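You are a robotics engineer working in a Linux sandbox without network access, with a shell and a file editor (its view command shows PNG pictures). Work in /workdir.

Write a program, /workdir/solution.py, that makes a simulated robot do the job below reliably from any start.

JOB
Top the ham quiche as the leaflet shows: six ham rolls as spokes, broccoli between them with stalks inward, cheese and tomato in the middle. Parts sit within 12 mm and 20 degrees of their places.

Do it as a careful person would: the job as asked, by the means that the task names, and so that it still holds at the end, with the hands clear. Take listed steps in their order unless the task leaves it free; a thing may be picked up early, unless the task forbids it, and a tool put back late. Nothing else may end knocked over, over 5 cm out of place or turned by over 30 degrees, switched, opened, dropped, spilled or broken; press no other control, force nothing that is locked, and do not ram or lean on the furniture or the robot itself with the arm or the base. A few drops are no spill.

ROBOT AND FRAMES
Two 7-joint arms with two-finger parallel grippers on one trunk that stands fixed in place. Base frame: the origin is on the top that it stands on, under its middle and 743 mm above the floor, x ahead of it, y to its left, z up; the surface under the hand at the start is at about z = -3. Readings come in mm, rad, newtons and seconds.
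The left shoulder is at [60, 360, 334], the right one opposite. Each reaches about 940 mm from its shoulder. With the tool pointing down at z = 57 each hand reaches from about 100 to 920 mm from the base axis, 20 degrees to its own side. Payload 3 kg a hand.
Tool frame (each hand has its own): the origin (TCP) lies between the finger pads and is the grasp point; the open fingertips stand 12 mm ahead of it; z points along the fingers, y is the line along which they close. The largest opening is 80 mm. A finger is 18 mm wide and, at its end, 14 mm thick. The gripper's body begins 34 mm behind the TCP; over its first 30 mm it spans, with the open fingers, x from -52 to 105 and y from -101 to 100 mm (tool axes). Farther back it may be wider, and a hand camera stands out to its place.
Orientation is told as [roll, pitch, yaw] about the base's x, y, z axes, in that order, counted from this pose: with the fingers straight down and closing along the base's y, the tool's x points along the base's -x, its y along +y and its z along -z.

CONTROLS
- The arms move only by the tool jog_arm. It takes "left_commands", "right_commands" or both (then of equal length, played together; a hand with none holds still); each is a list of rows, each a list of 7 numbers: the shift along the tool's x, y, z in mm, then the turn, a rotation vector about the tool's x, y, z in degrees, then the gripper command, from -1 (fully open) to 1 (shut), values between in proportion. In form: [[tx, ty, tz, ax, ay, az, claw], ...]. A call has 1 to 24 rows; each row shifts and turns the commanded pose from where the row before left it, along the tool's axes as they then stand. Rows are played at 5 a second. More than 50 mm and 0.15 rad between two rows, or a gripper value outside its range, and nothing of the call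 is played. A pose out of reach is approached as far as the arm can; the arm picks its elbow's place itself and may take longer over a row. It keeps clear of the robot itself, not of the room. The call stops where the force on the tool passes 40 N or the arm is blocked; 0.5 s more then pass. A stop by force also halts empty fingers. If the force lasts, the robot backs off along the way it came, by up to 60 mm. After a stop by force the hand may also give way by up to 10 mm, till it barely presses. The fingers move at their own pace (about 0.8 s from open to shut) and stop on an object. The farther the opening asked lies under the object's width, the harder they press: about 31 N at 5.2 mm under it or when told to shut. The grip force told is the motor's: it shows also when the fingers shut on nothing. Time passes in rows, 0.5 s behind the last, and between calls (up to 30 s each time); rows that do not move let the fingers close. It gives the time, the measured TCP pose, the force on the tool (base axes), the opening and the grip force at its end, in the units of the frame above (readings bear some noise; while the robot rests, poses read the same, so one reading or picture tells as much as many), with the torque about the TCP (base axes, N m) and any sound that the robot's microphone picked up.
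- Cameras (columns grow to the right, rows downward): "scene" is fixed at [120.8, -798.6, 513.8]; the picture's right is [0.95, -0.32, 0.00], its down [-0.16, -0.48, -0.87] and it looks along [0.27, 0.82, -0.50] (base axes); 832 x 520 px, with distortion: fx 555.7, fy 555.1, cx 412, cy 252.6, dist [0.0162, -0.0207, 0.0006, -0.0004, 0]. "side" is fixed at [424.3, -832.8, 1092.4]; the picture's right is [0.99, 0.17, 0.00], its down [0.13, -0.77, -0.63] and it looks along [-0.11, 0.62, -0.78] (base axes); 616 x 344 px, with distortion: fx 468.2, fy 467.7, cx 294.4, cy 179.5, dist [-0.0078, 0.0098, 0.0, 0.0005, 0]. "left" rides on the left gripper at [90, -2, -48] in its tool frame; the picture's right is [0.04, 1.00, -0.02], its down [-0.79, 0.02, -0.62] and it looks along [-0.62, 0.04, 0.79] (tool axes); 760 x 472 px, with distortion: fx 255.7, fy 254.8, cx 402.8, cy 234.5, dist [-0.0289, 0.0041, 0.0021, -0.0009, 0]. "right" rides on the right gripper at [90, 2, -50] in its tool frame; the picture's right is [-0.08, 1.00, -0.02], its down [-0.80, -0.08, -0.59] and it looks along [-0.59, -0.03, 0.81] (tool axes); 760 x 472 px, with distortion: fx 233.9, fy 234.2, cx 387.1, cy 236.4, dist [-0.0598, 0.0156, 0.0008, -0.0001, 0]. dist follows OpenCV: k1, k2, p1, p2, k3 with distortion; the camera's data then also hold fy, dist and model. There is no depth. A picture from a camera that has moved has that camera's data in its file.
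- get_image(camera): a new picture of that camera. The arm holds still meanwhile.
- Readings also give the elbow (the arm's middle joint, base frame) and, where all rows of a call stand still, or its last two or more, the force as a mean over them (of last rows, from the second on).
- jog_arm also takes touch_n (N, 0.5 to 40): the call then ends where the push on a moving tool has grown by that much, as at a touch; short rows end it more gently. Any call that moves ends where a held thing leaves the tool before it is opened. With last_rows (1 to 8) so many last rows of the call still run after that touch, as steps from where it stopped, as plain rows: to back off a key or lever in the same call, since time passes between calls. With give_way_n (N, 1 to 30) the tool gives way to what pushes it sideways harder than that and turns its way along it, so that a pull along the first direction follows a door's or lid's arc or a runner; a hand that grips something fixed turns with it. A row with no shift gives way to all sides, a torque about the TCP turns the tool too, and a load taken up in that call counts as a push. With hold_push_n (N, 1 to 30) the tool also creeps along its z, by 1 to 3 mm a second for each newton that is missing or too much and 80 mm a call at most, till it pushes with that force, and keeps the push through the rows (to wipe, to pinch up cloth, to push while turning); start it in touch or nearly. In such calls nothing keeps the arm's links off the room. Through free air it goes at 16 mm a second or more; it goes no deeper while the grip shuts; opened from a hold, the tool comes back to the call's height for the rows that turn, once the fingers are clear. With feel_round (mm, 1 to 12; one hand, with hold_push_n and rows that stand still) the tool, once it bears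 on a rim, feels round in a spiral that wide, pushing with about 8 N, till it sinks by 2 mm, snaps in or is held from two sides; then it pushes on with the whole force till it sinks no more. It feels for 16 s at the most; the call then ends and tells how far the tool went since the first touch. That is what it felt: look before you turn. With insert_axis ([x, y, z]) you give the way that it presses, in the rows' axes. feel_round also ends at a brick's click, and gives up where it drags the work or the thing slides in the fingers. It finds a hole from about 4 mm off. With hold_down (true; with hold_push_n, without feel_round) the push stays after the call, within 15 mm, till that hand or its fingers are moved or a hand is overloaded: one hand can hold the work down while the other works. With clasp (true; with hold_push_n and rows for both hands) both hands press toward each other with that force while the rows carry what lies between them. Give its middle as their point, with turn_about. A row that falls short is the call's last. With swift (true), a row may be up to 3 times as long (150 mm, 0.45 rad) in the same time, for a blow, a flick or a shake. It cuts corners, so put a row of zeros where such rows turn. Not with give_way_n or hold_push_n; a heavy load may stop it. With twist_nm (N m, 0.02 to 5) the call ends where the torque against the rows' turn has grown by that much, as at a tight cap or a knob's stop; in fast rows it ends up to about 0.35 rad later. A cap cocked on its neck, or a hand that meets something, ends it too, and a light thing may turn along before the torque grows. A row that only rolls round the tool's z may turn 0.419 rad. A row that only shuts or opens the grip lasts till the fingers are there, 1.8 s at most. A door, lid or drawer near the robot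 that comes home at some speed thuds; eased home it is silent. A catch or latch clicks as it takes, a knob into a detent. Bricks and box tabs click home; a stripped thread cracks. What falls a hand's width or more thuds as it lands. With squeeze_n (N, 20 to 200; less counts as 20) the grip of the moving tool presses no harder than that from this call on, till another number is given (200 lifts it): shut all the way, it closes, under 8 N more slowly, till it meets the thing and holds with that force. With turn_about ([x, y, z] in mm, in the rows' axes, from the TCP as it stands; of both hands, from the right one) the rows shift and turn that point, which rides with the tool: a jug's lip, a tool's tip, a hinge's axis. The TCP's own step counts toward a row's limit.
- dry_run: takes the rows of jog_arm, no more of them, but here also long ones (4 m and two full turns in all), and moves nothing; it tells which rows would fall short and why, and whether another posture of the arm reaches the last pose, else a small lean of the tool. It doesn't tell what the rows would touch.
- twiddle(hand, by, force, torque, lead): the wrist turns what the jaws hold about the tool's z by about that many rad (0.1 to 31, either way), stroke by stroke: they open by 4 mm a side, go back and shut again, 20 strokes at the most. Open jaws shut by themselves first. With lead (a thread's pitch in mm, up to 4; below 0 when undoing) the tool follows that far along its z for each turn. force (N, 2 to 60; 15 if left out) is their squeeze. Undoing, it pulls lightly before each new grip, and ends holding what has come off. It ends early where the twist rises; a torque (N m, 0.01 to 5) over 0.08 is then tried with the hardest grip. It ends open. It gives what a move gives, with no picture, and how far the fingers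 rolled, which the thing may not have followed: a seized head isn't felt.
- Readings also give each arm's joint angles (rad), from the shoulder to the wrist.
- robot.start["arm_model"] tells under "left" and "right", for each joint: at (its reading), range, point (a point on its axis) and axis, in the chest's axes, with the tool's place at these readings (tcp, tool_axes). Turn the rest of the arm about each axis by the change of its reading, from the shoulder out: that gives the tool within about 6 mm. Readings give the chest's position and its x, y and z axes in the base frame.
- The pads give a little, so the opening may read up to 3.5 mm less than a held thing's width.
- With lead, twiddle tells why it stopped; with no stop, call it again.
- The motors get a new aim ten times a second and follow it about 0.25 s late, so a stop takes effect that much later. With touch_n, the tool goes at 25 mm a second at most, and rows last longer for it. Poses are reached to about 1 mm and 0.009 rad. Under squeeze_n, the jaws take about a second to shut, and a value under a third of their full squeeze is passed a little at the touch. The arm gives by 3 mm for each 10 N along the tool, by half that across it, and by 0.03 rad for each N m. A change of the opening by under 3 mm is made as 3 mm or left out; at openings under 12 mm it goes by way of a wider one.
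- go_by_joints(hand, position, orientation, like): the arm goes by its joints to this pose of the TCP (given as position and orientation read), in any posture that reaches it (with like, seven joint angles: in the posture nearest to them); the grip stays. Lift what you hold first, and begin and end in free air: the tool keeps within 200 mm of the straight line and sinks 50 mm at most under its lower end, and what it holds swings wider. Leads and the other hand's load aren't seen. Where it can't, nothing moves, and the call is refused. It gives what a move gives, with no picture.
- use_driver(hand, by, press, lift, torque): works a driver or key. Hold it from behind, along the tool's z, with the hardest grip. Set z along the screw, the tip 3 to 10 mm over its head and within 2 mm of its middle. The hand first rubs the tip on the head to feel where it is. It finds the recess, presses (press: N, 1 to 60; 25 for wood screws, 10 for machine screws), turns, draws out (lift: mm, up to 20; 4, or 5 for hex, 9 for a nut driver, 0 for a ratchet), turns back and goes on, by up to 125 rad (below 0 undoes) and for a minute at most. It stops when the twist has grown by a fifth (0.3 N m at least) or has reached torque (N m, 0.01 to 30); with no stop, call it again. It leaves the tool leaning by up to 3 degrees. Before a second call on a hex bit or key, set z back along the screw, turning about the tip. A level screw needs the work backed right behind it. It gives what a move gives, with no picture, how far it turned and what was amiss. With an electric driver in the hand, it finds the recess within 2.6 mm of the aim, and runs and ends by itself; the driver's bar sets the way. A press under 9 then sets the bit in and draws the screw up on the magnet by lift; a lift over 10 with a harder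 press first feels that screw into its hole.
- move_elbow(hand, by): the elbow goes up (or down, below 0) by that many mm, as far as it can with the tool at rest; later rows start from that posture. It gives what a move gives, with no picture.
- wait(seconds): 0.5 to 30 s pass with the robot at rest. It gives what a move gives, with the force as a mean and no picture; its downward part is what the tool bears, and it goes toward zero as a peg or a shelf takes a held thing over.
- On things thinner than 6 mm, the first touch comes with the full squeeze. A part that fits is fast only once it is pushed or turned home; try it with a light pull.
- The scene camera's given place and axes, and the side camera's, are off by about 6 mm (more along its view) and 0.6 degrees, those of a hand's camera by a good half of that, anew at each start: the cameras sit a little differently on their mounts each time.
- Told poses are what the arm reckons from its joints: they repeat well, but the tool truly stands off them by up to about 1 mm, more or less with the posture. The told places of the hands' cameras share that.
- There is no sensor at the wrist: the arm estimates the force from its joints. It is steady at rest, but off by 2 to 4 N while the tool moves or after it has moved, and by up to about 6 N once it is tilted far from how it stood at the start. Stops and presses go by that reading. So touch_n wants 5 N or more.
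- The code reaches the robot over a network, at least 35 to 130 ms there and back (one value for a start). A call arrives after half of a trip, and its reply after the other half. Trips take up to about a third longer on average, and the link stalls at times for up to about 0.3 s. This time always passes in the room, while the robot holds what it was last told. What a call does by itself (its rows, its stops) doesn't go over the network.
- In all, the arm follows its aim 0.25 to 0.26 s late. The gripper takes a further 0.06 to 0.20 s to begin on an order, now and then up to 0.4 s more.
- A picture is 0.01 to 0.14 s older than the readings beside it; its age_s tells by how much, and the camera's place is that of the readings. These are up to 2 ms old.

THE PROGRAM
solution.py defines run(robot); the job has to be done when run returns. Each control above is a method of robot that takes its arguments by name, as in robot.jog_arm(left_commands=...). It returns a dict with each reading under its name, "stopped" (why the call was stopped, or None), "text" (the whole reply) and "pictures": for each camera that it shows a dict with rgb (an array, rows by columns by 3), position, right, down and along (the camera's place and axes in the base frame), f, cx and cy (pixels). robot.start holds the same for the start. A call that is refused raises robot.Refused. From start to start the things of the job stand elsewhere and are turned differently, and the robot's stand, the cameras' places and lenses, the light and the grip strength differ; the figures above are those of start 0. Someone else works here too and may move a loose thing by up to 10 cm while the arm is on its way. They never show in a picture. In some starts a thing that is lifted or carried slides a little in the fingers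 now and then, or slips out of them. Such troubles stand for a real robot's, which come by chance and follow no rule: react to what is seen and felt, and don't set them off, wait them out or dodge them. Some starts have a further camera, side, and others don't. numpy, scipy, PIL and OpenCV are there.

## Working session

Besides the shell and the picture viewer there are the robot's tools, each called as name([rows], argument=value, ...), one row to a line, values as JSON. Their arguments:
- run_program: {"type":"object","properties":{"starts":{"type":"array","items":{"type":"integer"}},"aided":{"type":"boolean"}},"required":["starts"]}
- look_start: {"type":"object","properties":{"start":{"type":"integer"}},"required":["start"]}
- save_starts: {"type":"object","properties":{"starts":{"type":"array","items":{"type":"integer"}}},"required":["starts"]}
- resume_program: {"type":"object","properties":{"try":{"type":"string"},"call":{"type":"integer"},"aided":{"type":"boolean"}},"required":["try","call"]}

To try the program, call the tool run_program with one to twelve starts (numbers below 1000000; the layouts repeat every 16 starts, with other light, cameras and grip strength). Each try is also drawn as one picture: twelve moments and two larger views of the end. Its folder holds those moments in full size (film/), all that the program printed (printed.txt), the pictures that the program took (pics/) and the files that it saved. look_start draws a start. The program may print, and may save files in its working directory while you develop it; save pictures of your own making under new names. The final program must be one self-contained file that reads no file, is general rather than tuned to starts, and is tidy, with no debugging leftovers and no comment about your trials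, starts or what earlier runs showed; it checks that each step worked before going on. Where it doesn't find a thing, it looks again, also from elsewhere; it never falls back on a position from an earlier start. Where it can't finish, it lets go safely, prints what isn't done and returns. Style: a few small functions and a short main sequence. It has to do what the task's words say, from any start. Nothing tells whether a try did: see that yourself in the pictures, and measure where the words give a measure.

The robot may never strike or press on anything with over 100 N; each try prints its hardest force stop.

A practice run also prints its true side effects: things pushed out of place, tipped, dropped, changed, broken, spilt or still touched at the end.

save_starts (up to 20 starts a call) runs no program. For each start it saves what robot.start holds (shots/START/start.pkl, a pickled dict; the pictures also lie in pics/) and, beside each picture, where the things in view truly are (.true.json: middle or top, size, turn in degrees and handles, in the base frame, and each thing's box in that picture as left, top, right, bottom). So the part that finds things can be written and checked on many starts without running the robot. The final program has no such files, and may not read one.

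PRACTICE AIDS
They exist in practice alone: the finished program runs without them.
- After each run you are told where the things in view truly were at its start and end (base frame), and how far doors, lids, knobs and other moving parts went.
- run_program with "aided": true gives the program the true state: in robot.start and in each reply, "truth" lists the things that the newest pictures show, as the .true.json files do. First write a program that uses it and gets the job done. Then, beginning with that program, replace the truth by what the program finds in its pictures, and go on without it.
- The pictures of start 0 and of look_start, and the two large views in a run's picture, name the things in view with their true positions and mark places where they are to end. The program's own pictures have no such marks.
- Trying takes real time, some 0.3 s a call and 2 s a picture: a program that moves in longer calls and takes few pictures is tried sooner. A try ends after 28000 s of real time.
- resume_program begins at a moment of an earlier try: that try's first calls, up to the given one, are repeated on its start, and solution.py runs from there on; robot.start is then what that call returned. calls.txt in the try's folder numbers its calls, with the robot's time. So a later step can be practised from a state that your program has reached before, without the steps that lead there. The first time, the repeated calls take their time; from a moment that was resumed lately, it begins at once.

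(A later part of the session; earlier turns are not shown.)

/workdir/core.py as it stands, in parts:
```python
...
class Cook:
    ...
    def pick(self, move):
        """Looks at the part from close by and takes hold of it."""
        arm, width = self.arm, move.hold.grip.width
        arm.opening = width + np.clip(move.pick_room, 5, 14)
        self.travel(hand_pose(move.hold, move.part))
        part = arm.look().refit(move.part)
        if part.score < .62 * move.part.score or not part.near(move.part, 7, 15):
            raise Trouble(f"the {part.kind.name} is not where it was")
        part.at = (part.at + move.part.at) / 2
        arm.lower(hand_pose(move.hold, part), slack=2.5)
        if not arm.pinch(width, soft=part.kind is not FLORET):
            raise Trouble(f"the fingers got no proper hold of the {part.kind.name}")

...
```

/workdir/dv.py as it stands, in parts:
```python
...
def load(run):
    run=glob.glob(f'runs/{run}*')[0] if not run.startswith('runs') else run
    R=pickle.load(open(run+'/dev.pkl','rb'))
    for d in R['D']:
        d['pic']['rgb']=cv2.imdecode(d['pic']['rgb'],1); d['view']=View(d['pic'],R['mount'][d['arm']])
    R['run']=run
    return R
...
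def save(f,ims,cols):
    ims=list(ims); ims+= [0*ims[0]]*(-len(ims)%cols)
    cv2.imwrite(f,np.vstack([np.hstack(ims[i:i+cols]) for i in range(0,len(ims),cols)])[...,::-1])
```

```bash
cd /workdir && for d in 008_start43 009_start43 009_start59 009_start75 010_start43 010_start59 007_start11 006_start11 006_start27; do echo == $d; grep -v "^ \[" runs/$d/log.txt | sed -E 's/\([0-9.]*\)//g' | head -c 900; echo; done; tail -16 runs/008_start43/solution.py | cut -c1-220;  tail -8 runs/009_start43/solution.py | cut -c1-220
```

```text
== 008_start43
tomato 27 12 4 40.0>27.9/3 38.9>25.2/21 39.1>25.0/20 38.9>25.0/20 38.9>25.0/20 38.9>24.8/20
tomato 27 7 4 33.8>24.8/19 33.8>24.8/20 33.8>27.5/2 33.5>24.8/20 33.8>27.5/2 33.5>24.8/19
tomato 27 4 4 30.9>27.5/2 31.5>24.8/19 30.9>24.8/20 30.9>27.5/1 31.5>24.8/20 30.9>27.5/1
tomato 27 12 1 38.4>24.8/20 38.9>27.5/1 38.4>24.8/20 38.9>27.5/2 38.4>24.8/19 38.9>27.5/1
tomato 27 7 1 34.5>24.8/20 33.8>27.5/2 34.5>24.8/20 33.8>27.5/2 34.5>24.8/20 33.8>27.5/2
tomato 27 4 1 31.5>24.8/20 30.8>27.4/2 31.5>24.8/20 30.8>27.4/1 31.5>26.5/5 31.5>24.7/20
floret 27 9 4 35.9>26.9/0
floret 26 10 4 35.7>25.8/0
floret 25 11 4 35.7>24.7/0
floret 24 12 4 35.7>23.6/0
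floret 23 13 4 35.7>22.8/0
floret 22 14 4 35.7>21.8/0
floret 20 16 4 35.7>19.9/1
floret 0 36 4 35.9>0.0/20

== 009_start43
shut 0.0/20
42.4:42.5/0,42.5/0 42.1:42.5/0,42.5/0 41.8:41.8/1,41.8/1 41.5:42.0/0,42.0/0 41.2:41.7/2,41.7/2 40.9:41.7/2,41.7/3 40.6:41.3/11,41.7/3 40.3:41.3/6,41.3/7 40.0:41.3/7,41.3/6 39.7:41.3/8,41.1/7 39.4:41.1/10,41.1/9 39.1:41.1/10,41.1/9 38.8:41.0/11,41.0/11 38.5:40.8/14,40.8/13 38.2:40.8/14,40.8/14 37.9:40.8/14,40.8/14 37.6:40.8/16,40.8/16 37.3:40.8/16,40.8/16 37.0:40.6/16,40.6/17

== 009_start59
shut 0.0/28
42.4:42.3/0,42.3/0 42.1:42.3/0,42.3/0 41.8:42.3/0,42.3/0 41.5:41.8/2,41.8/3 41.2:41.5/3,41.5/4 40.9:41.5/4,41.5/4 40.6:41.5/3,41.5/4 40.3:40.0/34,40.0/34 40.0:41.5/5,41.5/5 39.7:41.2/7,41.2/7 39.4:41.2/7,41.2/7 39.1:41.2/7,41.2/7 38.8:40.9/10,40.9/9 38.5:40.9/12,40.9/12 38.2:40.6/14,40.6/14 37.9:40.6/14,40.6/14 37.6:40.6/14,40.6/14 37.3:40.6/18,40.6/17 37.0:40.3/20,40.3/20

== 009_start75
shut 0.0/29
42.4:42.1/0,42.1/0 42.1:42.1/0,42.1/0 41.8:42.1/0,42.1/0 41.5:41.8/2,41.8/2 41.2:41.8/4,41.8/4 40.9:41.4/3,41.4/4 40.6:41.4/4,41.4/4 40.3:41.4/4,41.4/4 40.0:41.4/6,41.4/5 39.7:41.0/8,41.0/8 39.4:41.0/8,41.0/8 39.1:41.0/8,41.0/8 38.8:41.0/11,41.0/11 38.5:41.0/12,41.0/11 38.2:40.7/12,40.7/12 37.9:40.7/16,40.7/16 37.6:40.7/16,40.7/16 37.3:40.3/19,40.3/20 37.0:40.3/20,40.3/19

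== 010_start43
25.5:27.2/8,27.4/8 25.0:27.0/10,27.0/10 24.5:27.0/11,27.0/10 24.0:26.5/14,26.5/15 23.5:26.4/16,26.4/15 23.0:26.2/15,26.2/16

== 010_start59
25.5:27.3/8,27.3/7 25.0:27.0/9,27.0/10 24.5:26.7/12,26.7/12 24.0:26.1/13,26.1/13 23.5:26.1/13,26.1/14 23.0:25.5/15,25.2/14

== 007_start11
air 27 3.2 1 29.8>26.9/0 29.8>26.9/0 29.8>26.9/0 29.8>26.9/0 29.8>26.9/0
air 27 3.2 3 29.8>26.9/0 29.8>26.9/0 29.8>26.9/0 29.8>26.9/0 29.8>26.9/0
air 27 3.2 ramp 29.8>26.9/0 29.8>26.9/0 29.8>26.9/0 29.8>26.9/0 29.8>26.9/0
air 27 4 1 30.7>26.9/0 30.7>26.9/0 30.7>26.9/0 30.7>26.9/0 30.7>26.9/0
air 27 4 3 30.7>26.9/0 30.7>26.9/0 30.7>26.9/0 30.7>26.9/0 30.7>26.9/0
air 27 4 ramp 30.7>27.8/0 30.7>27.8/0 30.7>27.8/0 30.7>27.8/0 30.7>27.8/0
air 27 7 1 33.9>26.9/0 33.9>26.9/0 33.9>26.9/0 33.9>26.9/0 33.9>26.9/0
air 27 7 3 33.9>26.9/0 33.9>26.9/0 33.9>26.9/0 33.9>26.9/0 33.9>26.9/0
air 27 7 ramp 33.9>26.9/0 33.9>26.9/0 33.9>26.9/0 33.9>26.9/0 33.9>26.9/0
air 27 12 1 39.0>26.9/0 39.0>26.9/0 39.0>26.9/0 39.0>26.9/0 39.0>26.9/0
air 27 12 3 39.0>26.9/0 39.0>26.9/0 39.0>26.9/0 39.0>26.9/0 39.0>26.9/0
air 27 12 ramp 39.0>25.9/0 39.0>25.9/0 39.0>25.9/0 39.0>25.9/0 39.0>25.9/0
cheese 40 3.2 1 42.9>41.3/5
== 006_start11
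goat cheese round [ 373. -206.   21.] [ 373.6 -206.2   20.2] [0.0, 0.002, 0.0] F [-0.9, -0.4, 0.1] w 56.0 f 0.1  7.0
43 (42.9, 0.2) 42.9 0.2
42 (42.9, 0.0) 42.9 0.0
41.5 (42.9, 0.1) 42.9 0.0
41 (41.3, 6.1) 41.3 5.8
40.5 (41.3, 5.1) 41.3 5.7
40 (41.6, 5.6) 41.6 5.6
lifted [ 373. -206.   81.] [ 373.  -206.1   80.8] [-0.002, 0.002, 0.0] F [0.4, 0.5, -0.4] w 41.6 f 5.3  27.6
waited [ 373. -206.   81.] [ 373.  -206.1   80.8] [0.0, 0.002, 0.0] F [0.5, 0.5, -0.3] w 41.6 f 5.5  36.2
down [ 373. -206.   21.] [ 373.3 -205.8   20.8] [0.0, 0.002, 0.0] F [-0.9, 0.5, -0.5] w 41.6 f 5.3  37.9
ham roll [305. -29.  21.] [305.4 -28.7  21.2] [0.002, 0.004, 0.78] F [0.9, 0.3, -0.4] w 33.0 f 0.3  44.8
20 (20.2, 0.1) 20.2 0.1
19 (20.2, 0.1) 20.2 0.1
18.5 (20.2, 0.1) 20.2 0.1
18 (18.2, 4.6) 18.2 3.9
17.5 (20.2, 0.1) 18.2 4.0
17 (18.2, 3.9) 18.2 4.0
16.5 (17.9, 6.9) 17.9 6.7
lifted [305. -29.  81.] [305.4 -29. 
== 006_start27
goat cheese round [ 373. -206.   21.] [ 372.8 -206.3   21.4] [0.0, 0.002, 0.0] F [-1.4, 0.6, -0.7] w 56.0 f 0.0  8.8
43 (43.0, 0.1) 43.0 0.0
42 (43.0, 0.1) 43.0 0.1
41.5 (43.0, 0.1) 43.0 0.1
41 (41.5, 4.9) 41.5 4.9
40.5 (41.5, 3.9) 41.5 3.8
40 (41.2, 6.8) 41.2 6.9
lifted [ 373. -206.   81.] [ 372.9 -206.1   81.2] [0.0, 0.0, 0.0] F [-2.1, 1.0, -2.2] w 41.2 f 7.0  30.9
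waited [ 373. -206.   81.] [ 373.2 -206.    80.9] [0.0, 0.002, 0.0] F [-1.5, 1.0, -2.1] w 41.2 f 7.0  39.5
down [ 373. -206.   21.] [ 372.9 -206.3   21.3] [0.0, 0.002, -0.002] F [-1.2, -1.5, 0.8] w 41.2 f 6.0  41.3
ham roll [305. -29.  21.] [304.6 -30.   20.6] [0.0, 0.005, 0.786] F [0.9, -1.3, 0.4] w 32.2 f 0.0  48.2
20 (20.2, 0.1) 20.2 0.1
19 (20.2, 0.0) 20.2 0.1
18.5 (18.5, 0.7) 18.5 1.0
18 (19.5, 0.1) 19.5 0.1
17.5 (18.0, 4.9) 18.0 4.4
17 (18.0, 4.4) 18.0 4.6
16.5 (17.5, 9.4) 18.0 5.2
lifted [305. -29.  81.] [304.1 -28.8 
        for d in ds:
            o=[]
            for i in range(n):
                rows([w+d]); a=A.r[A.name+'_grip_width']
                rows([w]*mode,**kw); o.append('%.1f>'%a+wf())
            P(tag,w,d,mode,*o)
    A.open=40
    A.go(([286,-214,120],att()),([286,-214,50],None)); A.go(([286,-214,21],None),step=10)
    trial('tomato',27,(12,7,4),(4,1),6)
    rows([40]); A.go(([286,-214,120],att()))
    A=L; A.open=42
    c=np.array([379,499])+8*np.array([np.cos(np.radians(135)),np.sin(np.radians(135))])
    A.go(([*c,120],att(-45)),([*c,40],None)); A.pic(); A.go(([*c,16],None),step=10); show(A); A.pic()
    for w in (27,26,25,24,23,22,20,0): trial('floret',w,(36-w,),(4,),1)
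    A.pic()
    rows([40]); A.go(([*c,120],None))
    rows([0]); P('shut',wf())
    A.open=56
    A.go(([373,-206,120],att(90)),([373,-206,50],None)); A.go(([373,-206,22],None),step=10)
    o=[]
    for w in np.arange(42.4,36.9,-.3):
        rows([56]); rows([w+9]); t=A.r['clock']; rows([w]); a=wf(); t=A.r['clock']-t; A.r=robot.wait(seconds=1); o.append('%.1f:%s,%s(%.1f)'%(w,a,wf(),t))
    P(*o)
    rows([56]); A.go(([373,-206,120],None))
```

```bash
cd /workdir && for d in runs/021* runs/024*; do echo -n "${d#runs/} "; grep " grip " $d/log.txt | awk '{printf "%.0f:%s/%.0f ", $3,$4,$5}'; echo; done
```

```text
021_start1 39:41.0/4 24:26.4/8 24:26.3/8 24:26.0/8 24:26.3/8 6:7.7/14 19:22.4/10 6:7.7/15 15:17.7/8 15:17.7/8 15:17.7/8 15:17.6/8 15:17.6/9 15:17.7/8 15:17.7/8 15:17.6/8 15:17.6/8 15:17.7/8 15:17.6/7 15:17.6/6 15:17.8/6 15:17.7/9 15:17.7/8 25:26.8/7 
021_start11 39:41.0/8 6:8.0/8 24:25.6/10 24:25.6/11 18:19.2/8 6:7.7/7 6:8.0/7 35:37.1/6 24:25.9/7 15:17.6/11 15:17.6/10 15:17.3/9 15:17.3/9 15:17.6/11 15:17.6/10 15:17.6/10 15:17.6/11 15:17.3/9 15:17.6/9 15:17.6/10 15:17.6/11 15:17.6/10 15:17.6/10 15:17.6/10 15:17.6/9 15:17.6/10 15:17.6/11 15:17.6/10 15:17.3/10 25:27.2/9 25:26.9/9 25:26.9/8 
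021_start12 39:41.1/8 24:25.6/8 24:26.0/8 24:25.9/8 24:26.0/9 22:23.9/4 24:25.6/9 35:37.4/6 24:25.1/7 6:10.0/16 15:17.7/8 15:17.4/7 15:17.6/9 15:17.6/9 15:17.7/9 15:17.4/8 15:17.6/8 25:27.4/9 
021_start2 39:41.0/9 6:7.9/15 24:25.9/11 24:26.1/10 24:25.7/10 21:23.0/6 6:7.7/15 24:25.9/7 24:25.9/9 15:17.6/8 15:17.5/8 15:17.6/9 15:17.6/11 15:17.6/8 15:17.5/9 15:17.6/8 15:17.6/9 15:17.6/8 15:17.5/8 15:17.6/8 15:17.6/10 15:17.5/9 25:27.0/9 25:26.8/8 25:27.2/9 
021_start3 39:41.1/7 24:25.9/9 24:25.9/8 24:25.9/10 6:8.1/17 22:23.7/4 24:25.9/7 15:17.8/8 15:17.8/7 15:17.8/7 15:17.8/7 15:17.8/9 15:17.8/7 15:17.8/8 15:17.8/10 15:17.8/9 15:17.8/8 15:17.8/8 15:17.8/10 15:17.8/8 15:17.8/8 15:17.8/10 15:17.8/9 15:17.8/7 15:17.8/8 15:17.8/7 25:27.4/7 
021_start9 39:40.6/11 6:7.3/26 24:25.3/14 6:7.4/25 24:25.4/12 24:25.3/13 35:37.0/8 24:25.4/14 15:17.2/13 15:17.2/10 15:17.2/13 15:17.2/12 15:17.2/12 15:17.3/14 15:17.3/14 15:17.3/14 15:17.2/15 15:17.3/14 15:17.2/12 15:17.2/14 15:17.3/12 25:26.6/14 25:26.4/13 25:26.6/14 25:26.6/10 25:26.6/15 25:26.6/11 
024_start0 39:40.6/11 0:25.2/18 0:25.1/16 0:25.1/17 0:22.4/17 0:25.1/17 0:20.4/16 0:25.5/16 15:17.2/13 15:17.2/13 15:17.1/11 15:17.4/13 15:17.4/13 15:17.2/13 25:26.7/10 
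024_start10 39:40.6/12 0:24.8/17 0:25.2/17 0:7.0/24 0:6.6/24 0:7.8/18 0:6.6/24 0:24.5/17 15:17.3/13 15:17.2/14 15:17.2/15 15:17.0/14 15:17.2/15 15:17.2/16 22:22.4/9 
024_start13 39:41.2/7 0:24.8/18 0:25.1/18 0:25.1/18 0:25.4/18 0:25.4/17 
024_start14 39:41.0/8 0:24.9/18 0:25.1/17 0:25.1/18 0:24.9/18 0:7.2/20 0:20.5/18 0:7.2/24 15:17.7/8 15:17.5/9 15:17.3/10 15:17.7/10 15:17.7/9 15:17.5/9 25:26.4/7 
024_start15 39:41.0/6 0:24.0/21 0:24.3/21 0:20.5/21 0:24.8/21 0:7.3/21 0:7.8/21 0:7.3/21 15:17.8/7 15:17.6/8 15:17.8/7 15:17.8/7 15:17.8/8 15:17.8/8 25:27.3/9 
024_start27 39:41.0/8 0:7.2/19 0:25.0/17 0:25.0/18 0:21.2/17 0:7.0/20 0:7.5/19 0:35.0/18 0:24.5/18 15:17.5/8 15:17.5/9 15:17.5/8 15:17.2/9 15:17.2/9 15:17.5/7 15:17.2/9 15:17.2/9 25:27.0/8 
024_start4 39:40.7/6 0:24.9/18 0:24.9/17 0:25.1/18 0:25.3/18 0:25.3/18 0:25.3/18 
024_start5 
024_start6 39:40.7/14 0:24.5/17 0:6.9/27 0:24.9/17 0:25.3/18 0:7.4/24 0:22.5/19 15:17.1/14 15:17.2/13 15:16.9/11 15:17.2/13 15:17.2/14 15:17.2/15 25:26.6/14 
024_start7 39:41.0/8 0:6.8/19 0:24.7/17 0:25.1/18 0:6.8/24 0:24.7/19 0:24.3/19 0:23.9/18 15:17.5/10 15:17.5/11 15:17.5/12 15:17.5/11 15:17.5/8 15:17.1/10 
024_start8 39:40.8/8 0:25.0/18 0:25.0/19 0:6.8/24 0:35.6/18 0:25.2/18 0:25.6/18 0:21.6/19 0:24.8/18 15:17.6/10 15:17.2/11 15:17.6/11 15:17.6/11 15:17.2/11 15:17.6/11 25:26.6/10 
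```

```bash
cd /workdir
cat > solution.py <<'EOF'
def run(robot):
    def j(w,**k):
        r=robot.jog_arm(left_commands=[[0,0,0,0,0,0,1-w/40]],**k)
        return '%.1f:%.1f/%.1f%s'%(w,r['left_grip_width'],r['left_grip_force'],'!' if r['stopped'] else '')
    robot.get_image(camera='left')
    o=[]
    for w in (31,30,29,28):
        o.append(j(w)); j(38)
    print(*o)
    r=robot.get_image(camera='left'); print([t for t in r['truth'] if 'tomato' in str(t)])
    print(j(24.8,squeeze_n=200),j(24.8))
    r=robot.get_image(camera='left'); print([t for t in r['truth'] if 'tomato' in str(t)])
    j(38)
EOF
```

```text
(no output)
```

resume_program(try="024_start10", call=550, aided=true)

```text
start 10: the program ran to its end; ended at 894 s after 14 calls; force stops 0; side effects: floret broken; tomato half broken; picture: runs/025_start10/film.png
truly, at the start (base frame, mm): ham quiche middle [320.0, -100.0, 20.0], turned -59.0 degrees; broccoli floret middle [217.0, 241.0, 9.0], turned 71.0 degrees; broccoli floret middle [202.0, 172.0, 9.0], turned -20.0 degrees; broccoli floret middle [218.0, 110.0, 9.0], turned -66.0 degrees; broccoli floret middle [301.0, 246.0, 9.0], turned 111.0 degrees; broccoli floret middle [279.0, 50.0, 5.0], turned -53.0 degrees; broccoli floret middle [314.0, 136.0, 9.0], turned 124.0 degrees; ham roll middle [309.0, -292.0, 14.0], turned 168.0 degrees; ham roll middle [321.0, -356.0, 14.0], turned 120.0 degrees; ham roll middle [325.0, -422.0, 14.0], turned 2.0 degrees; ham roll middle [413.0, -317.0, 14.0], turned 0.0 degrees; ham roll middle [408.0, -363.0, 14.0], turned -27.0 degrees; ham roll middle [402.0, -427.0, 14.0], turned 20.0 degrees; goat cheese round middle [407.0, -513.0, 13.0], turned 32.0 degrees; cherry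 tomato half middle [210.0, -394.0, 5.0], turned -79.0 degrees; quiche leaflet middle [577.0, -85.0, 129.0], turned -77.0 degrees
truly, at the end (base frame, mm): ham quiche middle [320.0, -100.0, 20.0], turned -59.0 degrees; broccoli floret middle [382.0, -102.0, 31.0], turned 0.0 degrees; broccoli floret middle [290.0, -154.0, 31.0], turned -120.0 degrees; broccoli floret middle [351.0, -155.0, 31.0], turned -60.0 degrees; broccoli floret middle [288.0, -45.0, 31.0], turned 118.0 degrees; broccoli floret middle [259.0, -100.0, 31.0], turned -179.0 degrees; broccoli floret middle [353.0, -45.0, 31.0], turned 60.0 degrees; ham roll middle [320.0, -44.0, 30.0], turned -90.0 degrees; ham roll middle [320.0, -156.0, 30.0], turned -90.0 degrees; ham roll middle [273.0, -71.0, 30.0], turned 150.0 degrees; ham roll middle [369.0, -128.0, 30.0], turned 150.0 degrees; ham roll middle [366.0, -74.0, 30.0], turned 30.0 degrees; ham roll middle [270.0, -129.0, 30.0], turned 30.0 degrees; goat cheese round middle [321.0, -102.0, 29.0], turned -172.0 degrees; cherry tomato half middle [210.0, -395.0, 5.0], turned -79.0 degrees; ham board middle [358.0, -400.0, 2.0], turned -89.0 degrees
31.0:31.3/0.1 30.0:30.3/0.0 29.0:28.7/0.0 28.0:27.7/0.0
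[{'name': 'cherry tomato half', 'centre': [210.0, -395.0, 5.0], 'size': [30.0, 29.0, 17.0], 'yaw': -79.0, 'tilt': 0, 'foot_top_z': [-3.0, 13.0]}]
24.8:25.3/3.3 24.8:25.3/2.5
[{'name': 'cherry tomato half', 'centre': [210.0, -395.0, 5.0], 'size': [30.0, 29.0, 17.0], 'yaw': -79.0, 'tilt': 0, 'foot_top_z': [-3.0, 13.0]}]
```

```bash
cd /workdir && cat > solution.py <<'EOF'
def run(robot):
    def j(w,dz=0,**k):
        r=robot.jog_arm(left_commands=[[0,0,dz,0,0,0,1-w/40]],**k)
        return '%.1f:%.1f/%.1f%s'%(w,r['left_grip_width'],r['left_grip_force'],'!' if r['stopped'] else '')
    o=[]
    for w in (27,26):
        o.append(j(w)); j(38)
    for dz in (1,1,1):
        j(38,dz); r=robot.wait(seconds=.5); o.append('\nz%.1f F%.1f'%(r['left_position'][2],r['left_wrist_force'][2]))
        for w in (30,29,28,27,26):
            o.append(j(w)); j(38)
            if float(o[-1].split('/')[1].strip('!'))>.5: break
    print(*o)
EOF
```

```text
(no output)
```

resume_program(try="024_start10", call=550, aided=true)

```text
start 10: the program ran to its end; ended at 920 s after 36 calls; force stops 0; side effects: floret broken; tomato half broken; picture: runs/026_start10/film.png
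truly, at the start (base frame, mm): ham quiche middle [320.0, -100.0, 20.0], turned -59.0 degrees; broccoli floret middle [217.0, 241.0, 9.0], turned 71.0 degrees; broccoli floret middle [202.0, 172.0, 9.0], turned -20.0 degrees; broccoli floret middle [218.0, 110.0, 9.0], turned -66.0 degrees; broccoli floret middle [301.0, 246.0, 9.0], turned 111.0 degrees; broccoli floret middle [279.0, 50.0, 5.0], turned -53.0 degrees; broccoli floret middle [314.0, 136.0, 9.0], turned 124.0 degrees; ham roll middle [309.0, -292.0, 14.0], turned 168.0 degrees; ham roll middle [321.0, -356.0, 14.0], turned 120.0 degrees; ham roll middle [325.0, -422.0, 14.0], turned 2.0 degrees; ham roll middle [413.0, -317.0, 14.0], turned 0.0 degrees; ham roll middle [408.0, -363.0, 14.0], turned -27.0 degrees; ham roll middle [402.0, -427.0, 14.0], turned 20.0 degrees; goat cheese round middle [407.0, -513.0, 13.0], turned 32.0 degrees; cherry tomato half middle [210.0, -394.0, 5.0], turned -79.0 degrees; quiche leaflet middle [577.0, -85.0, 129.0], turned -77.0 degrees
truly, at the end (base frame, mm): ham quiche middle [320.0, -100.0, 20.0], turned -59.0 degrees; broccoli floret middle [382.0, -102.0, 31.0], turned 0.0 degrees; broccoli floret middle [290.0, -154.0, 31.0], turned -120.0 degrees; broccoli floret middle [351.0, -155.0, 31.0], turned -60.0 degrees; broccoli floret middle [288.0, -45.0, 31.0], turned 118.0 degrees; broccoli floret middle [259.0, -100.0, 31.0], turned -179.0 degrees; broccoli floret middle [353.0, -45.0, 31.0], turned 60.0 degrees; ham roll middle [320.0, -44.0, 30.0], turned -90.0 degrees; ham roll middle [320.0, -156.0, 30.0], turned -90.0 degrees; ham roll middle [273.0, -71.0, 30.0], turned 150.0 degrees; ham roll middle [369.0, -128.0, 30.0], turned 150.0 degrees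; ham roll middle [366.0, -74.0, 30.0], turned 30.0 degrees; ham roll middle [270.0, -129.0, 30.0], turned 30.0 degrees; goat cheese round middle [321.0, -102.0, 29.0], turned -172.0 degrees; cherry tomato half middle [210.0, -395.0, 5.0], turned -79.0 degrees; ham board middle [358.0, -400.0, 2.0], turned -89.0 degrees
27.0:27.4/5.6 26.0:26.9/5.5! 
z12.5 F-0.7 30.0:29.8/0.0 29.0:28.9/0.4 28.0:28.2/1.6 
z11.3 F-0.4 30.0:30.3/0.1 29.0:29.2/0.1 28.0:27.9/0.1 27.0:26.9/0.0 26.0:26.2/1.1 
z10.8 F0.2 30.0:29.9/0.1 29.0:29.1/0.2 28.0:28.1/0.0 27.0:27.0/0.1 26.0:26.2/0.8
```

```bash
cd /workdir && ls runs/025_start10/pics
```

```text
600_left.json
600_left.png
610_left.json
610_left.png
613_left.json
613_left.png
```

```bash
cd /workdir && cat > solution.py <<'EOF'
def run(robot):
    print(robot.start['text'][:900])
EOF
python -c "
from PIL import Image
a=[Image.open('runs/025_start10/pics/%d_left.png'%i).crop((300,280,520,472)).resize((440,384)) for i in (600,610,613)]
m=Image.new('RGB',(1320,384))
for i,x in enumerate(a): m.paste(x,(440*i,0))
m.save('v1.png')"
```

```text
(no output)
```

resume_program(try="024_start10", call=550, aided=true)

```text
start 10: the program ran to its end; ended at 882 s after 0 calls; force stops 0; side effects: floret broken; picture: runs/027_start10/film.png
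truly, at the start (base frame, mm): ham quiche middle [320.0, -100.0, 20.0], turned -59.0 degrees; broccoli floret middle [217.0, 241.0, 9.0], turned 71.0 degrees; broccoli floret middle [202.0, 172.0, 9.0], turned -20.0 degrees; broccoli floret middle [218.0, 110.0, 9.0], turned -66.0 degrees; broccoli floret middle [301.0, 246.0, 9.0], turned 111.0 degrees; broccoli floret middle [279.0, 50.0, 5.0], turned -53.0 degrees; broccoli floret middle [314.0, 136.0, 9.0], turned 124.0 degrees; ham roll middle [309.0, -292.0, 14.0], turned 168.0 degrees; ham roll middle [321.0, -356.0, 14.0], turned 120.0 degrees; ham roll middle [325.0, -422.0, 14.0], turned 2.0 degrees; ham roll middle [413.0, -317.0, 14.0], turned 0.0 degrees; ham roll middle [408.0, -363.0, 14.0], turned -27.0 degrees; ham roll middle [402.0, -427.0, 14.0], turned 20.0 degrees; goat cheese round middle [407.0, -513.0, 13.0], turned 32.0 degrees; cherry tomato half middle [210.0, -394.0, 5.0], turned -79.0 degrees; quiche leaflet middle [577.0, -85.0, 129.0], turned -77.0 degrees
truly, at the end (base frame, mm): ham quiche middle [320.0, -100.0, 20.0], turned -59.0 degrees; broccoli floret middle [382.0, -102.0, 31.0], turned 0.0 degrees; broccoli floret middle [290.0, -154.0, 31.0], turned -120.0 degrees; broccoli floret middle [351.0, -155.0, 31.0], turned -60.0 degrees; broccoli floret middle [288.0, -45.0, 31.0], turned 118.0 degrees; broccoli floret middle [259.0, -100.0, 31.0], turned -179.0 degrees; broccoli floret middle [353.0, -45.0, 31.0], turned 60.0 degrees; ham roll middle [320.0, -44.0, 30.0], turned -90.0 degrees; ham roll middle [320.0, -156.0, 30.0], turned -90.0 degrees; ham roll middle [273.0, -71.0, 30.0], turned 150.0 degrees; ham roll middle [369.0, -128.0, 30.0], turned 150.0 degrees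; ham roll middle [366.0, -74.0, 30.0], turned 30.0 degrees; ham roll middle [270.0, -129.0, 30.0], turned 30.0 degrees; goat cheese round middle [321.0, -102.0, 29.0], turned -172.0 degrees; cherry tomato half middle [210.0, -394.0, 5.0], turned -79.0 degrees; ham board middle [358.0, -400.0, 2.0], turned -89.0 degrees
clock: 882.1
left_position: [210.9, -394.0, 13.5]
left_orientation: [0.004, -0.262, -2.618]
left_wrist_force: [1.4, 0.0, -0.4]
left_mean force: [1.37, 0.04, -0.48]
left_torque: [-0.27, 0.12, 0.14]
left_grip_width: 38.2
left_grip_force: 0.0
left_joint angles: [0.97, 1.218, 0.557, 1.15, -0.358, 0.822, -1.201]
left_elbow: [205.1, 71.1, 377.0]
right_position: [226.1, -649.9, 400.6]
right_orientation: [0.002, 0.006, -1.049]
right_wrist_force: [-0.1, -0.3, -1.1]
right_mean force: [-0.13, -0.26, -1.1]
right_torque: [0.16, 0.14, 0.12]
right_grip_width: 80.1
right_grip_force: 0.0
right_joint angles: [-0.061, -1.014, -0.709, 2.501, -0.581, 1.536, 0.588]
right_elbow: [-177.8, -399.0, 553.8]
left joints allow a turn about the tool's z of: [1.396, 0.0]
chest position: [0.1, -0.1, 334.0]
chest axes: [[1.0, 0.0, 0.0], [0.0, 1.0, 0.0], [0.0, 0.0, 1.0]]
```

View /workdir/v1.png

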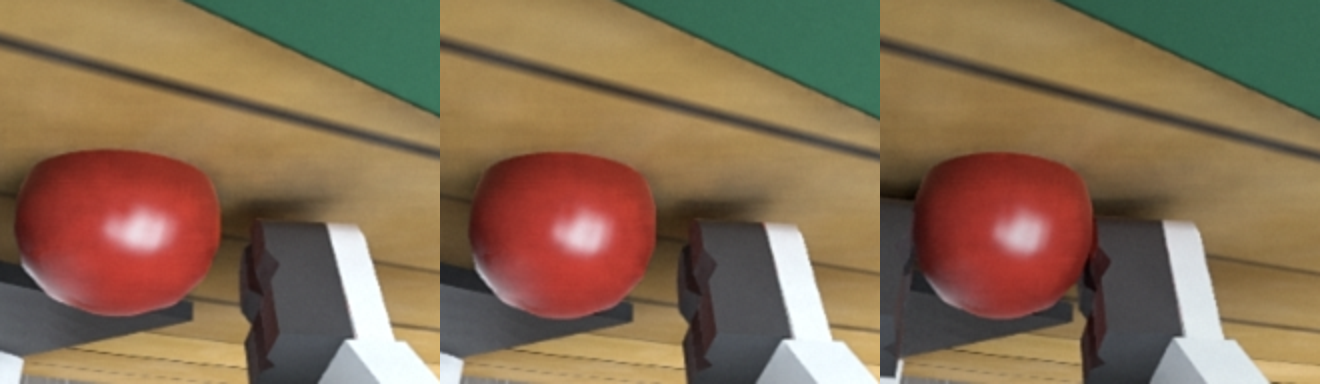

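```bash
cd /workdir && cat > tt_head.py <<'EOF'
import numpy as np, cv2
def run(robot):
    def j(*ws,dz=0,**k):
        r=robot.jog_arm(left_commands=[[0,0,dz,0,0,0,1-w/40] for w in ws],**k)
        return '%.1f/%.1f%s'%(r['left_grip_width'],r['left_grip_force'],'!' if r['stopped'] else '')
    def px():
        p=robot.get_image(camera='left')['pictures']['left']['rgb'][330:460,290:440].astype(float)
        m=(p[...,0]>2*p[...,1])&(p[...,0]>90)
        n,l,s,c=cv2.connectedComponentsWithStats(m.astype(np.uint8)); return s[1+s[1:,4].argmax(),2]
    def t(w,o=38,**k):
        a=j(o); b=j(w,**k); j(38); p=px(); print('%s>%s:%s px%d;'%(a.split('/')[0],w,b,p),end=' '); return p<p0-2
    p0=px(); print(p0)
EOF
cat tt_head.py > solution.py; cat >> solution.py <<'EOF'
    for w,o in [(27,38)]*4+[(27,31)]*3+[(27.5,31)]*3+[(28,31.5)]*3+[(28,38)]*3+[(26.5,31)]*3:
        if t(w,o): break
EOF
```

```text
(no output)
```

resume_program(try="024_start10", call=550)

```text
start 10: the program ran to its end; ended at 885 s after 5 calls; force stops 0; side effects: floret broken; tomato half broken; picture: runs/028_start10/film.png
truly, at the start (base frame, mm): ham quiche middle [320.0, -100.0, 20.0], turned -59.0 degrees; broccoli floret middle [217.0, 241.0, 9.0], turned 71.0 degrees; broccoli floret middle [202.0, 172.0, 9.0], turned -20.0 degrees; broccoli floret middle [218.0, 110.0, 9.0], turned -66.0 degrees; broccoli floret middle [301.0, 246.0, 9.0], turned 111.0 degrees; broccoli floret middle [279.0, 50.0, 5.0], turned -53.0 degrees; broccoli floret middle [314.0, 136.0, 9.0], turned 124.0 degrees; ham roll middle [309.0, -292.0, 14.0], turned 168.0 degrees; ham roll middle [321.0, -356.0, 14.0], turned 120.0 degrees; ham roll middle [325.0, -422.0, 14.0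], turned 2.0 degrees; ham roll middle [413.0, -317.0, 14.0], turned 0.0 degrees; ham roll middle [408.0, -363.0, 14.0], turned -27.0 degrees; ham roll middle [402.0, -427.0, 14.0], turned 20.0 degrees; goat cheese round middle [407.0, -513.0, 13.0], turned 32.0 degrees; cherry tomato half middle [210.0, -394.0, 5.0], turned -79.0 degrees; quiche leaflet middle [577.0, -85.0, 129.0], turned -77.0 degrees
truly, at the end (base frame, mm): ham quiche middle [320.0, -100.0, 20.0], turned -59.0 degrees; broccoli floret middle [382.0, -102.0, 31.0], turned 0.0 degrees; broccoli floret middle [290.0, -154.0, 31.0], turned -120.0 degrees; broccoli floret middle [351.0, -155.0, 31.0], turned -60.0 degrees; broccoli floret middle [288.0, -45.0, 31.0], turned 118.0 degrees; broccoli floret middle [259.0, -100.0, 31.0], turned -179.0 degrees; broccoli floret middle [353.0, -45.0, 31.0], turned 60.0 degrees; ham roll middle [320.0, -44.0, 30.0], turned -90.0 degrees; ham roll middle [320.0, -156.0, 30.0], turned -90.0 degrees; ham roll middle [273.0, -71.0, 30.0], turned 150.0 degrees; ham roll middle [369.0, -128.0, 30.0], turned 150.0 degrees; ham roll middle [366.0, -74.0, 30.0], turned 30.0 degrees; ham roll middle [270.0, -129.0, 30.0], turned 30.0 degrees; goat cheese round middle [321.0, -102.0, 29.0], turned -172.0 degrees; cherry tomato half middle [210.0, -395.0, 5.0], turned -79.0 degrees; ham board middle [358.0, -400.0, 2.0], turned -89.0 degrees
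93
38.2>27:21.8/20.2! px78;
```

```bash
cd /workdir && cat tt_head.py > solution.py; cat >> solution.py <<'EOF'
    for w,o in [(24,38)]*3+[(23,38)]*2+[(24.8,38)]*3:
        if t(w,o): break
EOF
```

```text
(no output)
```

resume_program(try="024_start10", call=550)

```text
start 10: the program ran to its end; ended at 886 s after 5 calls; force stops 0; side effects: floret broken; picture: runs/029_start10/film.png
truly, at the start (base frame, mm): ham quiche middle [320.0, -100.0, 20.0], turned -59.0 degrees; broccoli floret middle [217.0, 241.0, 9.0], turned 71.0 degrees; broccoli floret middle [202.0, 172.0, 9.0], turned -20.0 degrees; broccoli floret middle [218.0, 110.0, 9.0], turned -66.0 degrees; broccoli floret middle [301.0, 246.0, 9.0], turned 111.0 degrees; broccoli floret middle [279.0, 50.0, 5.0], turned -53.0 degrees; broccoli floret middle [314.0, 136.0, 9.0], turned 124.0 degrees; ham roll middle [309.0, -292.0, 14.0], turned 168.0 degrees; ham roll middle [321.0, -356.0, 14.0], turned 120.0 degrees; ham roll middle [325.0, -422.0, 14.0], turned 2.0 degrees; ham roll middle [413.0, -317.0, 14.0], turned 0.0 degrees; ham roll middle [408.0, -363.0, 14.0], turned -27.0 degrees; ham roll middle [402.0, -427.0, 14.0], turned 20.0 degrees; goat cheese round middle [407.0, -513.0, 13.0], turned 32.0 degrees; cherry tomato half middle [210.0, -394.0, 5.0], turned -79.0 degrees; quiche leaflet middle [577.0, -85.0, 129.0], turned -77.0 degrees
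truly, at the end (base frame, mm): ham quiche middle [320.0, -100.0, 20.0], turned -59.0 degrees; broccoli floret middle [382.0, -102.0, 31.0], turned 0.0 degrees; broccoli floret middle [290.0, -154.0, 31.0], turned -120.0 degrees; broccoli floret middle [351.0, -155.0, 31.0], turned -60.0 degrees; broccoli floret middle [288.0, -45.0, 31.0], turned 118.0 degrees; broccoli floret middle [259.0, -100.0, 31.0], turned -179.0 degrees; broccoli floret middle [353.0, -45.0, 31.0], turned 60.0 degrees; ham roll middle [320.0, -44.0, 30.0], turned -90.0 degrees; ham roll middle [320.0, -156.0, 30.0], turned -90.0 degrees; ham roll middle [273.0, -71.0, 30.0], turned 150.0 degrees; ham roll middle [369.0, -128.0, 30.0], turned 150.0 degrees; ham roll middle [366.0, -74.0, 30.0], turned 30.0 degrees; ham roll middle [270.0, -129.0, 30.0], turned 30.0 degrees; goat cheese round middle [321.0, -102.0, 29.0], turned -172.0 degrees; cherry tomato half middle [210.0, -395.0, 5.0], turned -79.0 degrees; ham board middle [358.0, -400.0, 2.0], turned -89.0 degrees
93
38.2>24:25.7/10.2 px90;
```

```bash
cd /workdir
cat runs/012_start11/printed.txt | cut -c1-200; printf 'def run(robot):\n    pass\n' > solution.py; sed -n '/ 272 MOVE/,/ 623 MOVE/p' runs/024_start10/log.txt | grep "low\|grip" | cut -c1-130
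```

```text
Traceback (most recent call last):
  File "solution.py", line 56, in run
    A.go(([400,440,100],att(0))); c=np.array(tr('floret plate')[0]['centre'][:2])
                                             ~~~~~~~~~~~~~~~~~~^^^
IndexError: list index out of range
  281   low [208.6, 169.9, 17.8, 340.3, 20.0] err [1.1, 0.0, 0.3] F [1.3, -0.7, -1.0] w 33.0 0.1 J [0.5, 0.2, 0.3, 2.9, 0.3, 0.3, 
  283   grip 0.0 24.8 16.8
  295   low [285.4, -160.9, 41.3, 240.0, 20.0] err [0.8, 0.3, 0.3] F [1.4, -1.8, -0.6] w 24.8 16.5 J [0.8, 0.7, 0.4, 1.9, -0.7, 0.
  319   low [308.5, 145.1, 15.5, 303.8, 0.0] err [0.5, -0.9, -0.7] F [1.1, -1.2, -1.1] w 37.1 0.0 J [0.7, 0.3, -0.0, 2.9, -0.3, -0
  321   grip 0.0 25.2 17.0
  331   low [357.5, -35.4, 45.0, 240.0, 0.0] err [0.6, -0.2, -0.7] F [1.0, -0.6, -2.5] w 25.2 16.9 J [0.5, 0.5, 0.3, 2.4, -0.4, 0.
  356   low [345.7, -50.0, 38.0, 235.1, 0.0] err [-0.1, -0.1, 0.2] F [0.7, -0.7, -1.4] w 22.8 0.2 J [0.6, 0.5, 0.3, 2.4, -0.5, 0.4
  358   grip 0.0 7.0 24.1
  367   low [346.0, -55.6, 39.0, 240.0, 0.0] err [1.2, 0.4, 0.4] F [0.7, 0.7, -0.7] w 7.0 24.4 J [0.6, 0.5, 0.3, 2.3, -0.4, 0.4, -
  393   low [210.3, 226.4, 18.4, 249.0, 40.0] err [-0.1, -0.2, 0.3] F [2.2, -0.8, -2.1] w 15.6 0.0 J [1.0, 0.3, -0.0, 2.9, -1.0, 0
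  394   grip 0.0 6.6 23.9
  408   low [367.6, -99.7, 41.9, 180.0, 40.0] err [-1.3, -1.6, -0.1] F [0.1, -2.6, -0.6] w 6.6 23.6 J [2.0, 0.9, -0.9, 2.3, -0.2, 
  438   low [306.5, 231.7, 18.5, 290.8, 30.0] err [-1.1, 0.2, -0.0] F [1.8, -1.2, -1.7] w 17.0 0.1 J [1.5, 0.4, -0.8, 2.8, 0.1, 0.
  440   grip 0.0 7.8 17.8
  453   low [296.5, -58.5, 41.8, 300.0, 30.0] err [-1.5, -0.1, 0.8] F [1.9, -0.6, -1.2] w 7.8 17.2 J [1.4, 0.6, -0.3, 2.0, 0.2, 1.
  473   low [213.9, 120.0, 19.4, 292.4, 10.0] err [0.3, -0.7, 0.5] F [2.1, -0.7, -1.1] w 16.0 0.0 J [1.4, 0.2, -0.3, 2.9, 0.3, 0.2
  475   grip 0.0 6.6 23.6
  486   low [346.7, -144.8, 42.9, 300.0, 10.0] err [-0.5, -0.9, -0.3] F [1.0, -2.1, 0.8] w 6.6 23.2 J [1.5, 0.7, -0.4, 1.9, 0.4, 0
  516   low [257.8, 244.3, 23.4, 90.0, 0.0] err [-0.3, -0.4, -0.3] F [1.0, 0.0, -0.4] w 39.6 0.0 J [0.9, 0.8, 0.4, 1.8, -0.5, 0.6,
  597   low [281.0, 46.4, 12.9, 485.7, 10.0] err [-0.1, 0.4, 0.2] F [0.2, -1.4, -1.0] w 36.0 0.1 J [0.4, 0.5, 0.3, 2.5, -1.8, 0.1,
  599   grip 0.0 24.5 16.6
  616   low [253.8, -99.6, 40.4, 360.0, 10.0] err [-0.1, -0.9, 0.8] F [0.5, 0.0, -0.9] w 24.0 16.6 J [0.9, 0.5, 0.2, 2.3, 0.1, 0.5
```

resume_program(try="024_start10", call=243)

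```text
start 10: the program ran to its end; ended at 381 s after 0 calls; force stops 0; side effects: none; picture: runs/030_start10/film.png
truly, at the start (base frame, mm): ham quiche middle [320.0, -100.0, 20.0], turned -59.0 degrees; broccoli floret middle [217.0, 241.0, 9.0], turned 71.0 degrees; broccoli floret middle [202.0, 172.0, 9.0], turned -20.0 degrees; broccoli floret middle [218.0, 110.0, 9.0], turned -66.0 degrees; broccoli floret middle [301.0, 246.0, 9.0], turned 111.0 degrees; broccoli floret middle [279.0, 50.0, 5.0], turned -53.0 degrees; broccoli floret middle [314.0, 136.0, 9.0], turned 124.0 degrees; ham roll middle [309.0, -292.0, 14.0], turned 168.0 degrees; ham roll middle [321.0, -356.0, 14.0], turned 120.0 degrees; ham roll middle [325.0, -422.0, 14.0], turned 2.0 degrees; ham roll middle [413.0, -317.0, 14.0], turned 0.0 degrees; ham roll middle [408.0, -363.0, 14.0], turned -27.0 degrees; ham roll middle [402.0, -427.0, 14.0], turned 20.0 degrees; goat cheese round middle [407.0, -513.0, 13.0], turned 32.0 degrees; cherry tomato half middle [210.0, -394.0, 5.0], turned -79.0 degrees; quiche leaflet middle [577.0, -85.0, 129.0], turned -77.0 degrees
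truly, at the end (base frame, mm): ham quiche middle [320.0, -100.0, 20.0], turned -59.0 degrees; broccoli floret middle [217.0, 241.0, 9.0], turned 71.0 degrees; broccoli floret middle [290.0, -154.0, 31.0], turned -120.0 degrees; broccoli floret middle [218.0, 110.0, 9.0], turned -66.0 degrees; broccoli floret middle [301.0, 246.0, 9.0], turned 111.0 degrees; broccoli floret middle [279.0, 50.0, 5.0], turned -53.0 degrees; broccoli floret middle [353.0, -45.0, 31.0], turned 60.0 degrees; ham roll middle [309.0, -292.0, 14.0], turned 168.0 degrees; ham roll middle [321.0, -356.0, 14.0], turned 120.0 degrees; ham roll middle [325.0, -422.0, 14.0], turned 2.0 degrees; ham roll middle [413.0, -317.0, 14.0], turned 0.0 degrees; ham roll middle [408.0, -363.0, 14.0], turned -27.0 degrees; ham roll middle [402.0, -427.0, 14.0], turned 20.0 degrees; goat cheese round middle [321.0, -102.0, 29.0], turned -172.0 degrees; cherry tomato half middle [210.0, -394.0, 5.0], turned -79.0 degrees; quiche leaflet middle [577.0, -85.0, 129.0], turned -77.0 degrees
```

```bash
cd /workdir && cat dv.py | cut -c1-220; cat mkresume.py | cut -c1-200; python - <<'EOF' 2>&1 | cut -c1-250 | tail
import pickle
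L=pickle.load(open('layouts.pkl','rb')); print(type(L),list(L)[:30]); print(str(L[0])[:240]); print([ (k,[t['name'][:5] for t in v].count('flore'),[t['name'][:5] for t in v].count('ham b')) for k,v in L.items()])
EOF
```

```text
import pickle,cv2,numpy as np,sys,glob
import core as C
from core import *
np.set_printoptions(precision=1,suppress=True,linewidth=200)
KN={'goat cheese round':CHEESE,'ham roll':HAM,'broccoli floret':FLORET,'cherry tomato half':TOMATO,'ham quiche':QUICHE}
def load(run):
    run=glob.glob(f'runs/{run}*')[0] if not run.startswith('runs') else run
    R=pickle.load(open(run+'/dev.pkl','rb'))
    for d in R['D']:
        d['pic']['rgb']=cv2.imdecode(d['pic']['rgb'],1); d['view']=View(d['pic'],R['mount'][d['arm']])
    R['run']=run
    return R
def rect(v,mid,n=130,step=1): return cv2.remap(v.rgb,v.pixels(grid(mid,n,step)),None,cv2.INTER_CUBIC)[::-1,::-1]
def save(f,ims,cols):
    ims=list(ims); ims+= [0*ims[0]]*(-len(ims)%cols)
    cv2.imwrite(f,np.vstack([np.hstack(ims[i:i+cols]) for i in range(0,len(ims),cols)])[...,::-1])
# python3 mkresume.py run call [body.py]: solution.py that resumes from the snapshot at or before call
import sys,pickle,glob,numpy as np
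R=pickle.load(open(glob.glob(f'runs/{sys.argv[1]}*')[0]+'/dev.pkl','rb'))
n=max(k for k in R['snaps'] if k<=int(sys.argv[2])); print('resume at call',n)
s=open('core.py').read()+open('devtail.py').read()+f'''
def _restore(c):
    s={R['snaps'][n]!r}; sc=c.scene; K={{k.name:k for k in ORDER+(QUICHE,PLATE,BOARD)}}
    f=lambda L:[Thing(K[n],np.array(a),y,q) for n,a,y,q in L]
    sc.table={float(R['table'])}; sc.tall=np.array({R['tall'].round(1).tolist()}); sc.phase=s['phase']
    sc.dishes={{d.kind:d for d in f(s['dishes'])}}; sc.loose=f(s['loose']); sc.laid=f(s['laid'])
    for a in c.arms:
        a.mount=np.array({ {k:v.tolist() for k,v in R['mount'].items()} }[a.name])
        if a.name==s['arm']: c.arm=a; a.opening=s['opening']
Cook.set_up=_restore
'''
if len(sys.argv)>3: s+=open(sys.argv[3]).read()
open('solution.py','w').write(s)
<class 'dict'> [0, 1, 2, 3, 4, 5, 6, 7, 100, 101, 87, 88, 89, 90, 91, 92, 93, 94, 95, 96]
[{'name': 'ham quiche', 'centre': [319.0, 38.0, 21.0], 'size': [234.0, 234.0, 47.0], 'yaw': -94.0, 'tilt': 0, 'foot_top_z': [-3.0, 44.0]}, {'name': 'broccoli floret', 'centre': [218.0, 446.0, 6.0], 'size': [39.0, 28.0, 17.0], 'yaw': -37.0, 
[(0, 1, 1), (1, 1, 1), (2, 1, 1), (3, 1, 1), (4, 1, 1), (5, 1, 1), (6, 1, 1), (7, 1, 1), (100, 1, 1), (101, 1, 1), (87, 1, 1), (88, 1, 1), (89, 1, 1), (90, 1, 1), (91, 1, 1), (92, 1, 1), (93, 1, 1), (94, 1, 1), (95, 1, 1), (96, 1, 1)]
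```

```bash
cd /workdir && sed -i 's/sc.loose=f(s/sc.sighted=f(s/' mkresume.py && for s in 0 6 7 8 13 14 15 27; do echo "== $s"; grep -v "laid\|loose\|straight" runs/024_start$s/log.txt | grep -B3 "TROUBLE" | grep "MOVE\|TROUBLE\|grip" | sed -E 's/stopped in (row [0-9]+) \(.*\): the force on the tool/\1/; s/\.0\b//g; s/, /,/g; s/the fingers got no proper hold of/NOHOLD/' | cut -c1-210; done
```

```text
== 0
  490 MOVE call 311 left b[218,445.7,5.8]322(0.74) (0,104,5) (0,40,2.5) room 18.4 -> [322,319,20,314,40] room 11.3
  503 TROUBLE in pick NOHOLD the broccoli floret 
  562 MOVE call 360 left b[207.2,432.7,5.8]6(0.75) (11,0,0) (0,40,2.5) room 5 -> [241,38,49,180,40] room 3.1
  574 TROUBLE in pick NOHOLD the broccoli floret 
== 6
  434 MOVE call 251 left b[201.7,445.1,0.1]123(0.71) (8.5,-30,4) (0,48,2.5) room 25.4 -> [348,335,14,270,48] room 6.7
  449 TROUBLE in pick NOHOLD the broccoli floret 
== 7
  774 MOVE call 422 right h[285.2,-436,11.8]10(0.88) (0,0,0) (0,20,5) room 20.4 -> [296,-114,53,30,20] room 6
  786 TROUBLE in pick NOHOLD the ham roll 
== 8
  119 MOVE call 122 right c[338.9,-516.5,15]0(0.89) (0,30,0) (0,0,2.5) room 30 -> [340,-103,41,90,0] room 29.6
  160   grip 39 40.8 8
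  170 TROUBLE in jog row 14 changed by as mu 
  260 MOVE call 177 left b[319.7,270.6,11.2]316(0.81) (11,0,0) (0,30,5) room 2.8 -> [263,-104,50,180,30] room 4.4
  273 TROUBLE in pick NOHOLD the broccoli floret 
  389 MOVE call 246 left b[308.9,280.4,11.3]331(0.77) (0,104,5) (180,40,2.5) room 3.4 -> [274,224,22,314,40] room 11.3
  401 TROUBLE in pick NOHOLD the broccoli floret 
  455 MOVE call 290 left b[303.8,284.6,11.2]329(0.76) (8.5,-30,4) (0,48,5) room 2.8 -> [262,-100,60,150,48] room 3.4
  467 TROUBLE in pick NOHOLD the broccoli floret 
== 13
  415 MOVE call 236 left b[175.2,406.1,8.5]66(0.79) (11,0,0) (0,48,5) room 3 -> [345,-63,57,300,48] room 5
  430 TROUBLE in pick NOHOLD the broccoli floret 
  512 MOVE call 297 left b[169.9,395.6,8.5]65(0.78) (8.5,-48,5) (0,48,5) room 1.6 -> [303,316,25,-48,48] room 7
  525 TROUBLE in pick NOHOLD the broccoli floret 
== 14
  405   grip 0 7.2 20.4
  436 MOVE call 248 left b[315.8,240.2,3.1]161(0.73) (8.5,48,5) (180,20,5) room 2.3 -> [372,43,50,228,20] room 3.4
  445 TROUBLE in jog row 16 changed by as muc 
  499 MOVE call 294 left b[316,240.4,3.1]161(0.74) (8.5,-30,0) (180,20,5) room 1.5 -> [376,49,50,150,20] room 3.6
  511 TROUBLE in jog row 15 changed by as muc 
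== 15
  396   grip 0 7.8 20.7
  429 MOVE call 250 left b[357.9,505.3,11.3]114(0.81) (-12,0,0) (0,0,2.5) room 9.3 -> [400,104,41,0,0] room 13.4
  439 TROUBLE in jog the left arm fell short ([363,495,18,115,0],[362,495,39,115,1],[2.26,-0.23,-2.87,2.85,-0.69,0.09,2.08],"left joints allow a turn about the tool's z of: [6.109,0]")
  581 MOVE call 336 right h[295.7,-131.7,16.8]168(0.89) (0,0,0) (0,0,5) room 13 -> [349,159,56,90,0] room 6
  598 TROUBLE in pick NOHOLD the ham roll 
== 27
  317 MOVE call 197 right b[377.8,383.3,9.8]57(0.74) (8.5,-48,5) (180,30,5) room 1.8 -> [398,150,57,132,30] room 4.1
  331 TROUBLE in jog row 18 changed by as mu 
  410 MOVE call 251 right b[377.6,383.6,9.8]58(0.73) (8.5,-48,5) (180,20,5) room 1.6 -> [398,149,57,132,20] room 3.4
  424 TROUBLE in jog row 16 changed by as mu 
  628 MOVE call 363 left b[281.5,516.5,9.8]212(0.67) (0,90,0) (0,48,2.5) room 4.3 -> [298,446,20,360,48] room 8
  641   grip 0 35 17.9
  655 TROUBLE in jog row 18 changed by as muc 
  781   grip 15.3 17.5 7.8
  810 MOVE call 459 right h[276.3,-92.3,15.3]5(0.85) (0,0,0) (180,0,5) room 9.4 -> [332,199,54,450,0] room 7.3
  822 TROUBLE in jog row 10 changed by as mu 
  949 MOVE call 539 right h[375.8,-137.6,15.3]23(0.87) (0,0,0) (0,0,5) room 24.1 -> [379,116,54,510,0] room 6.9
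  961   grip 15.3 17.2 8.8
  974 TROUBLE in jog row 12 changed by as mu 
 1074 MOVE call 609 right h[305,-28,15.3]45(0.83) (0,0,0) (0,0,5) room 14.6 -> [282,116,54,390,0] room 6.2
 1086   grip 15.3 17.5 7.1
 1094 TROUBLE in jog row 8 changed by as muc 
 1102 TROUBLE in jog row 17 changed by as mu 
```

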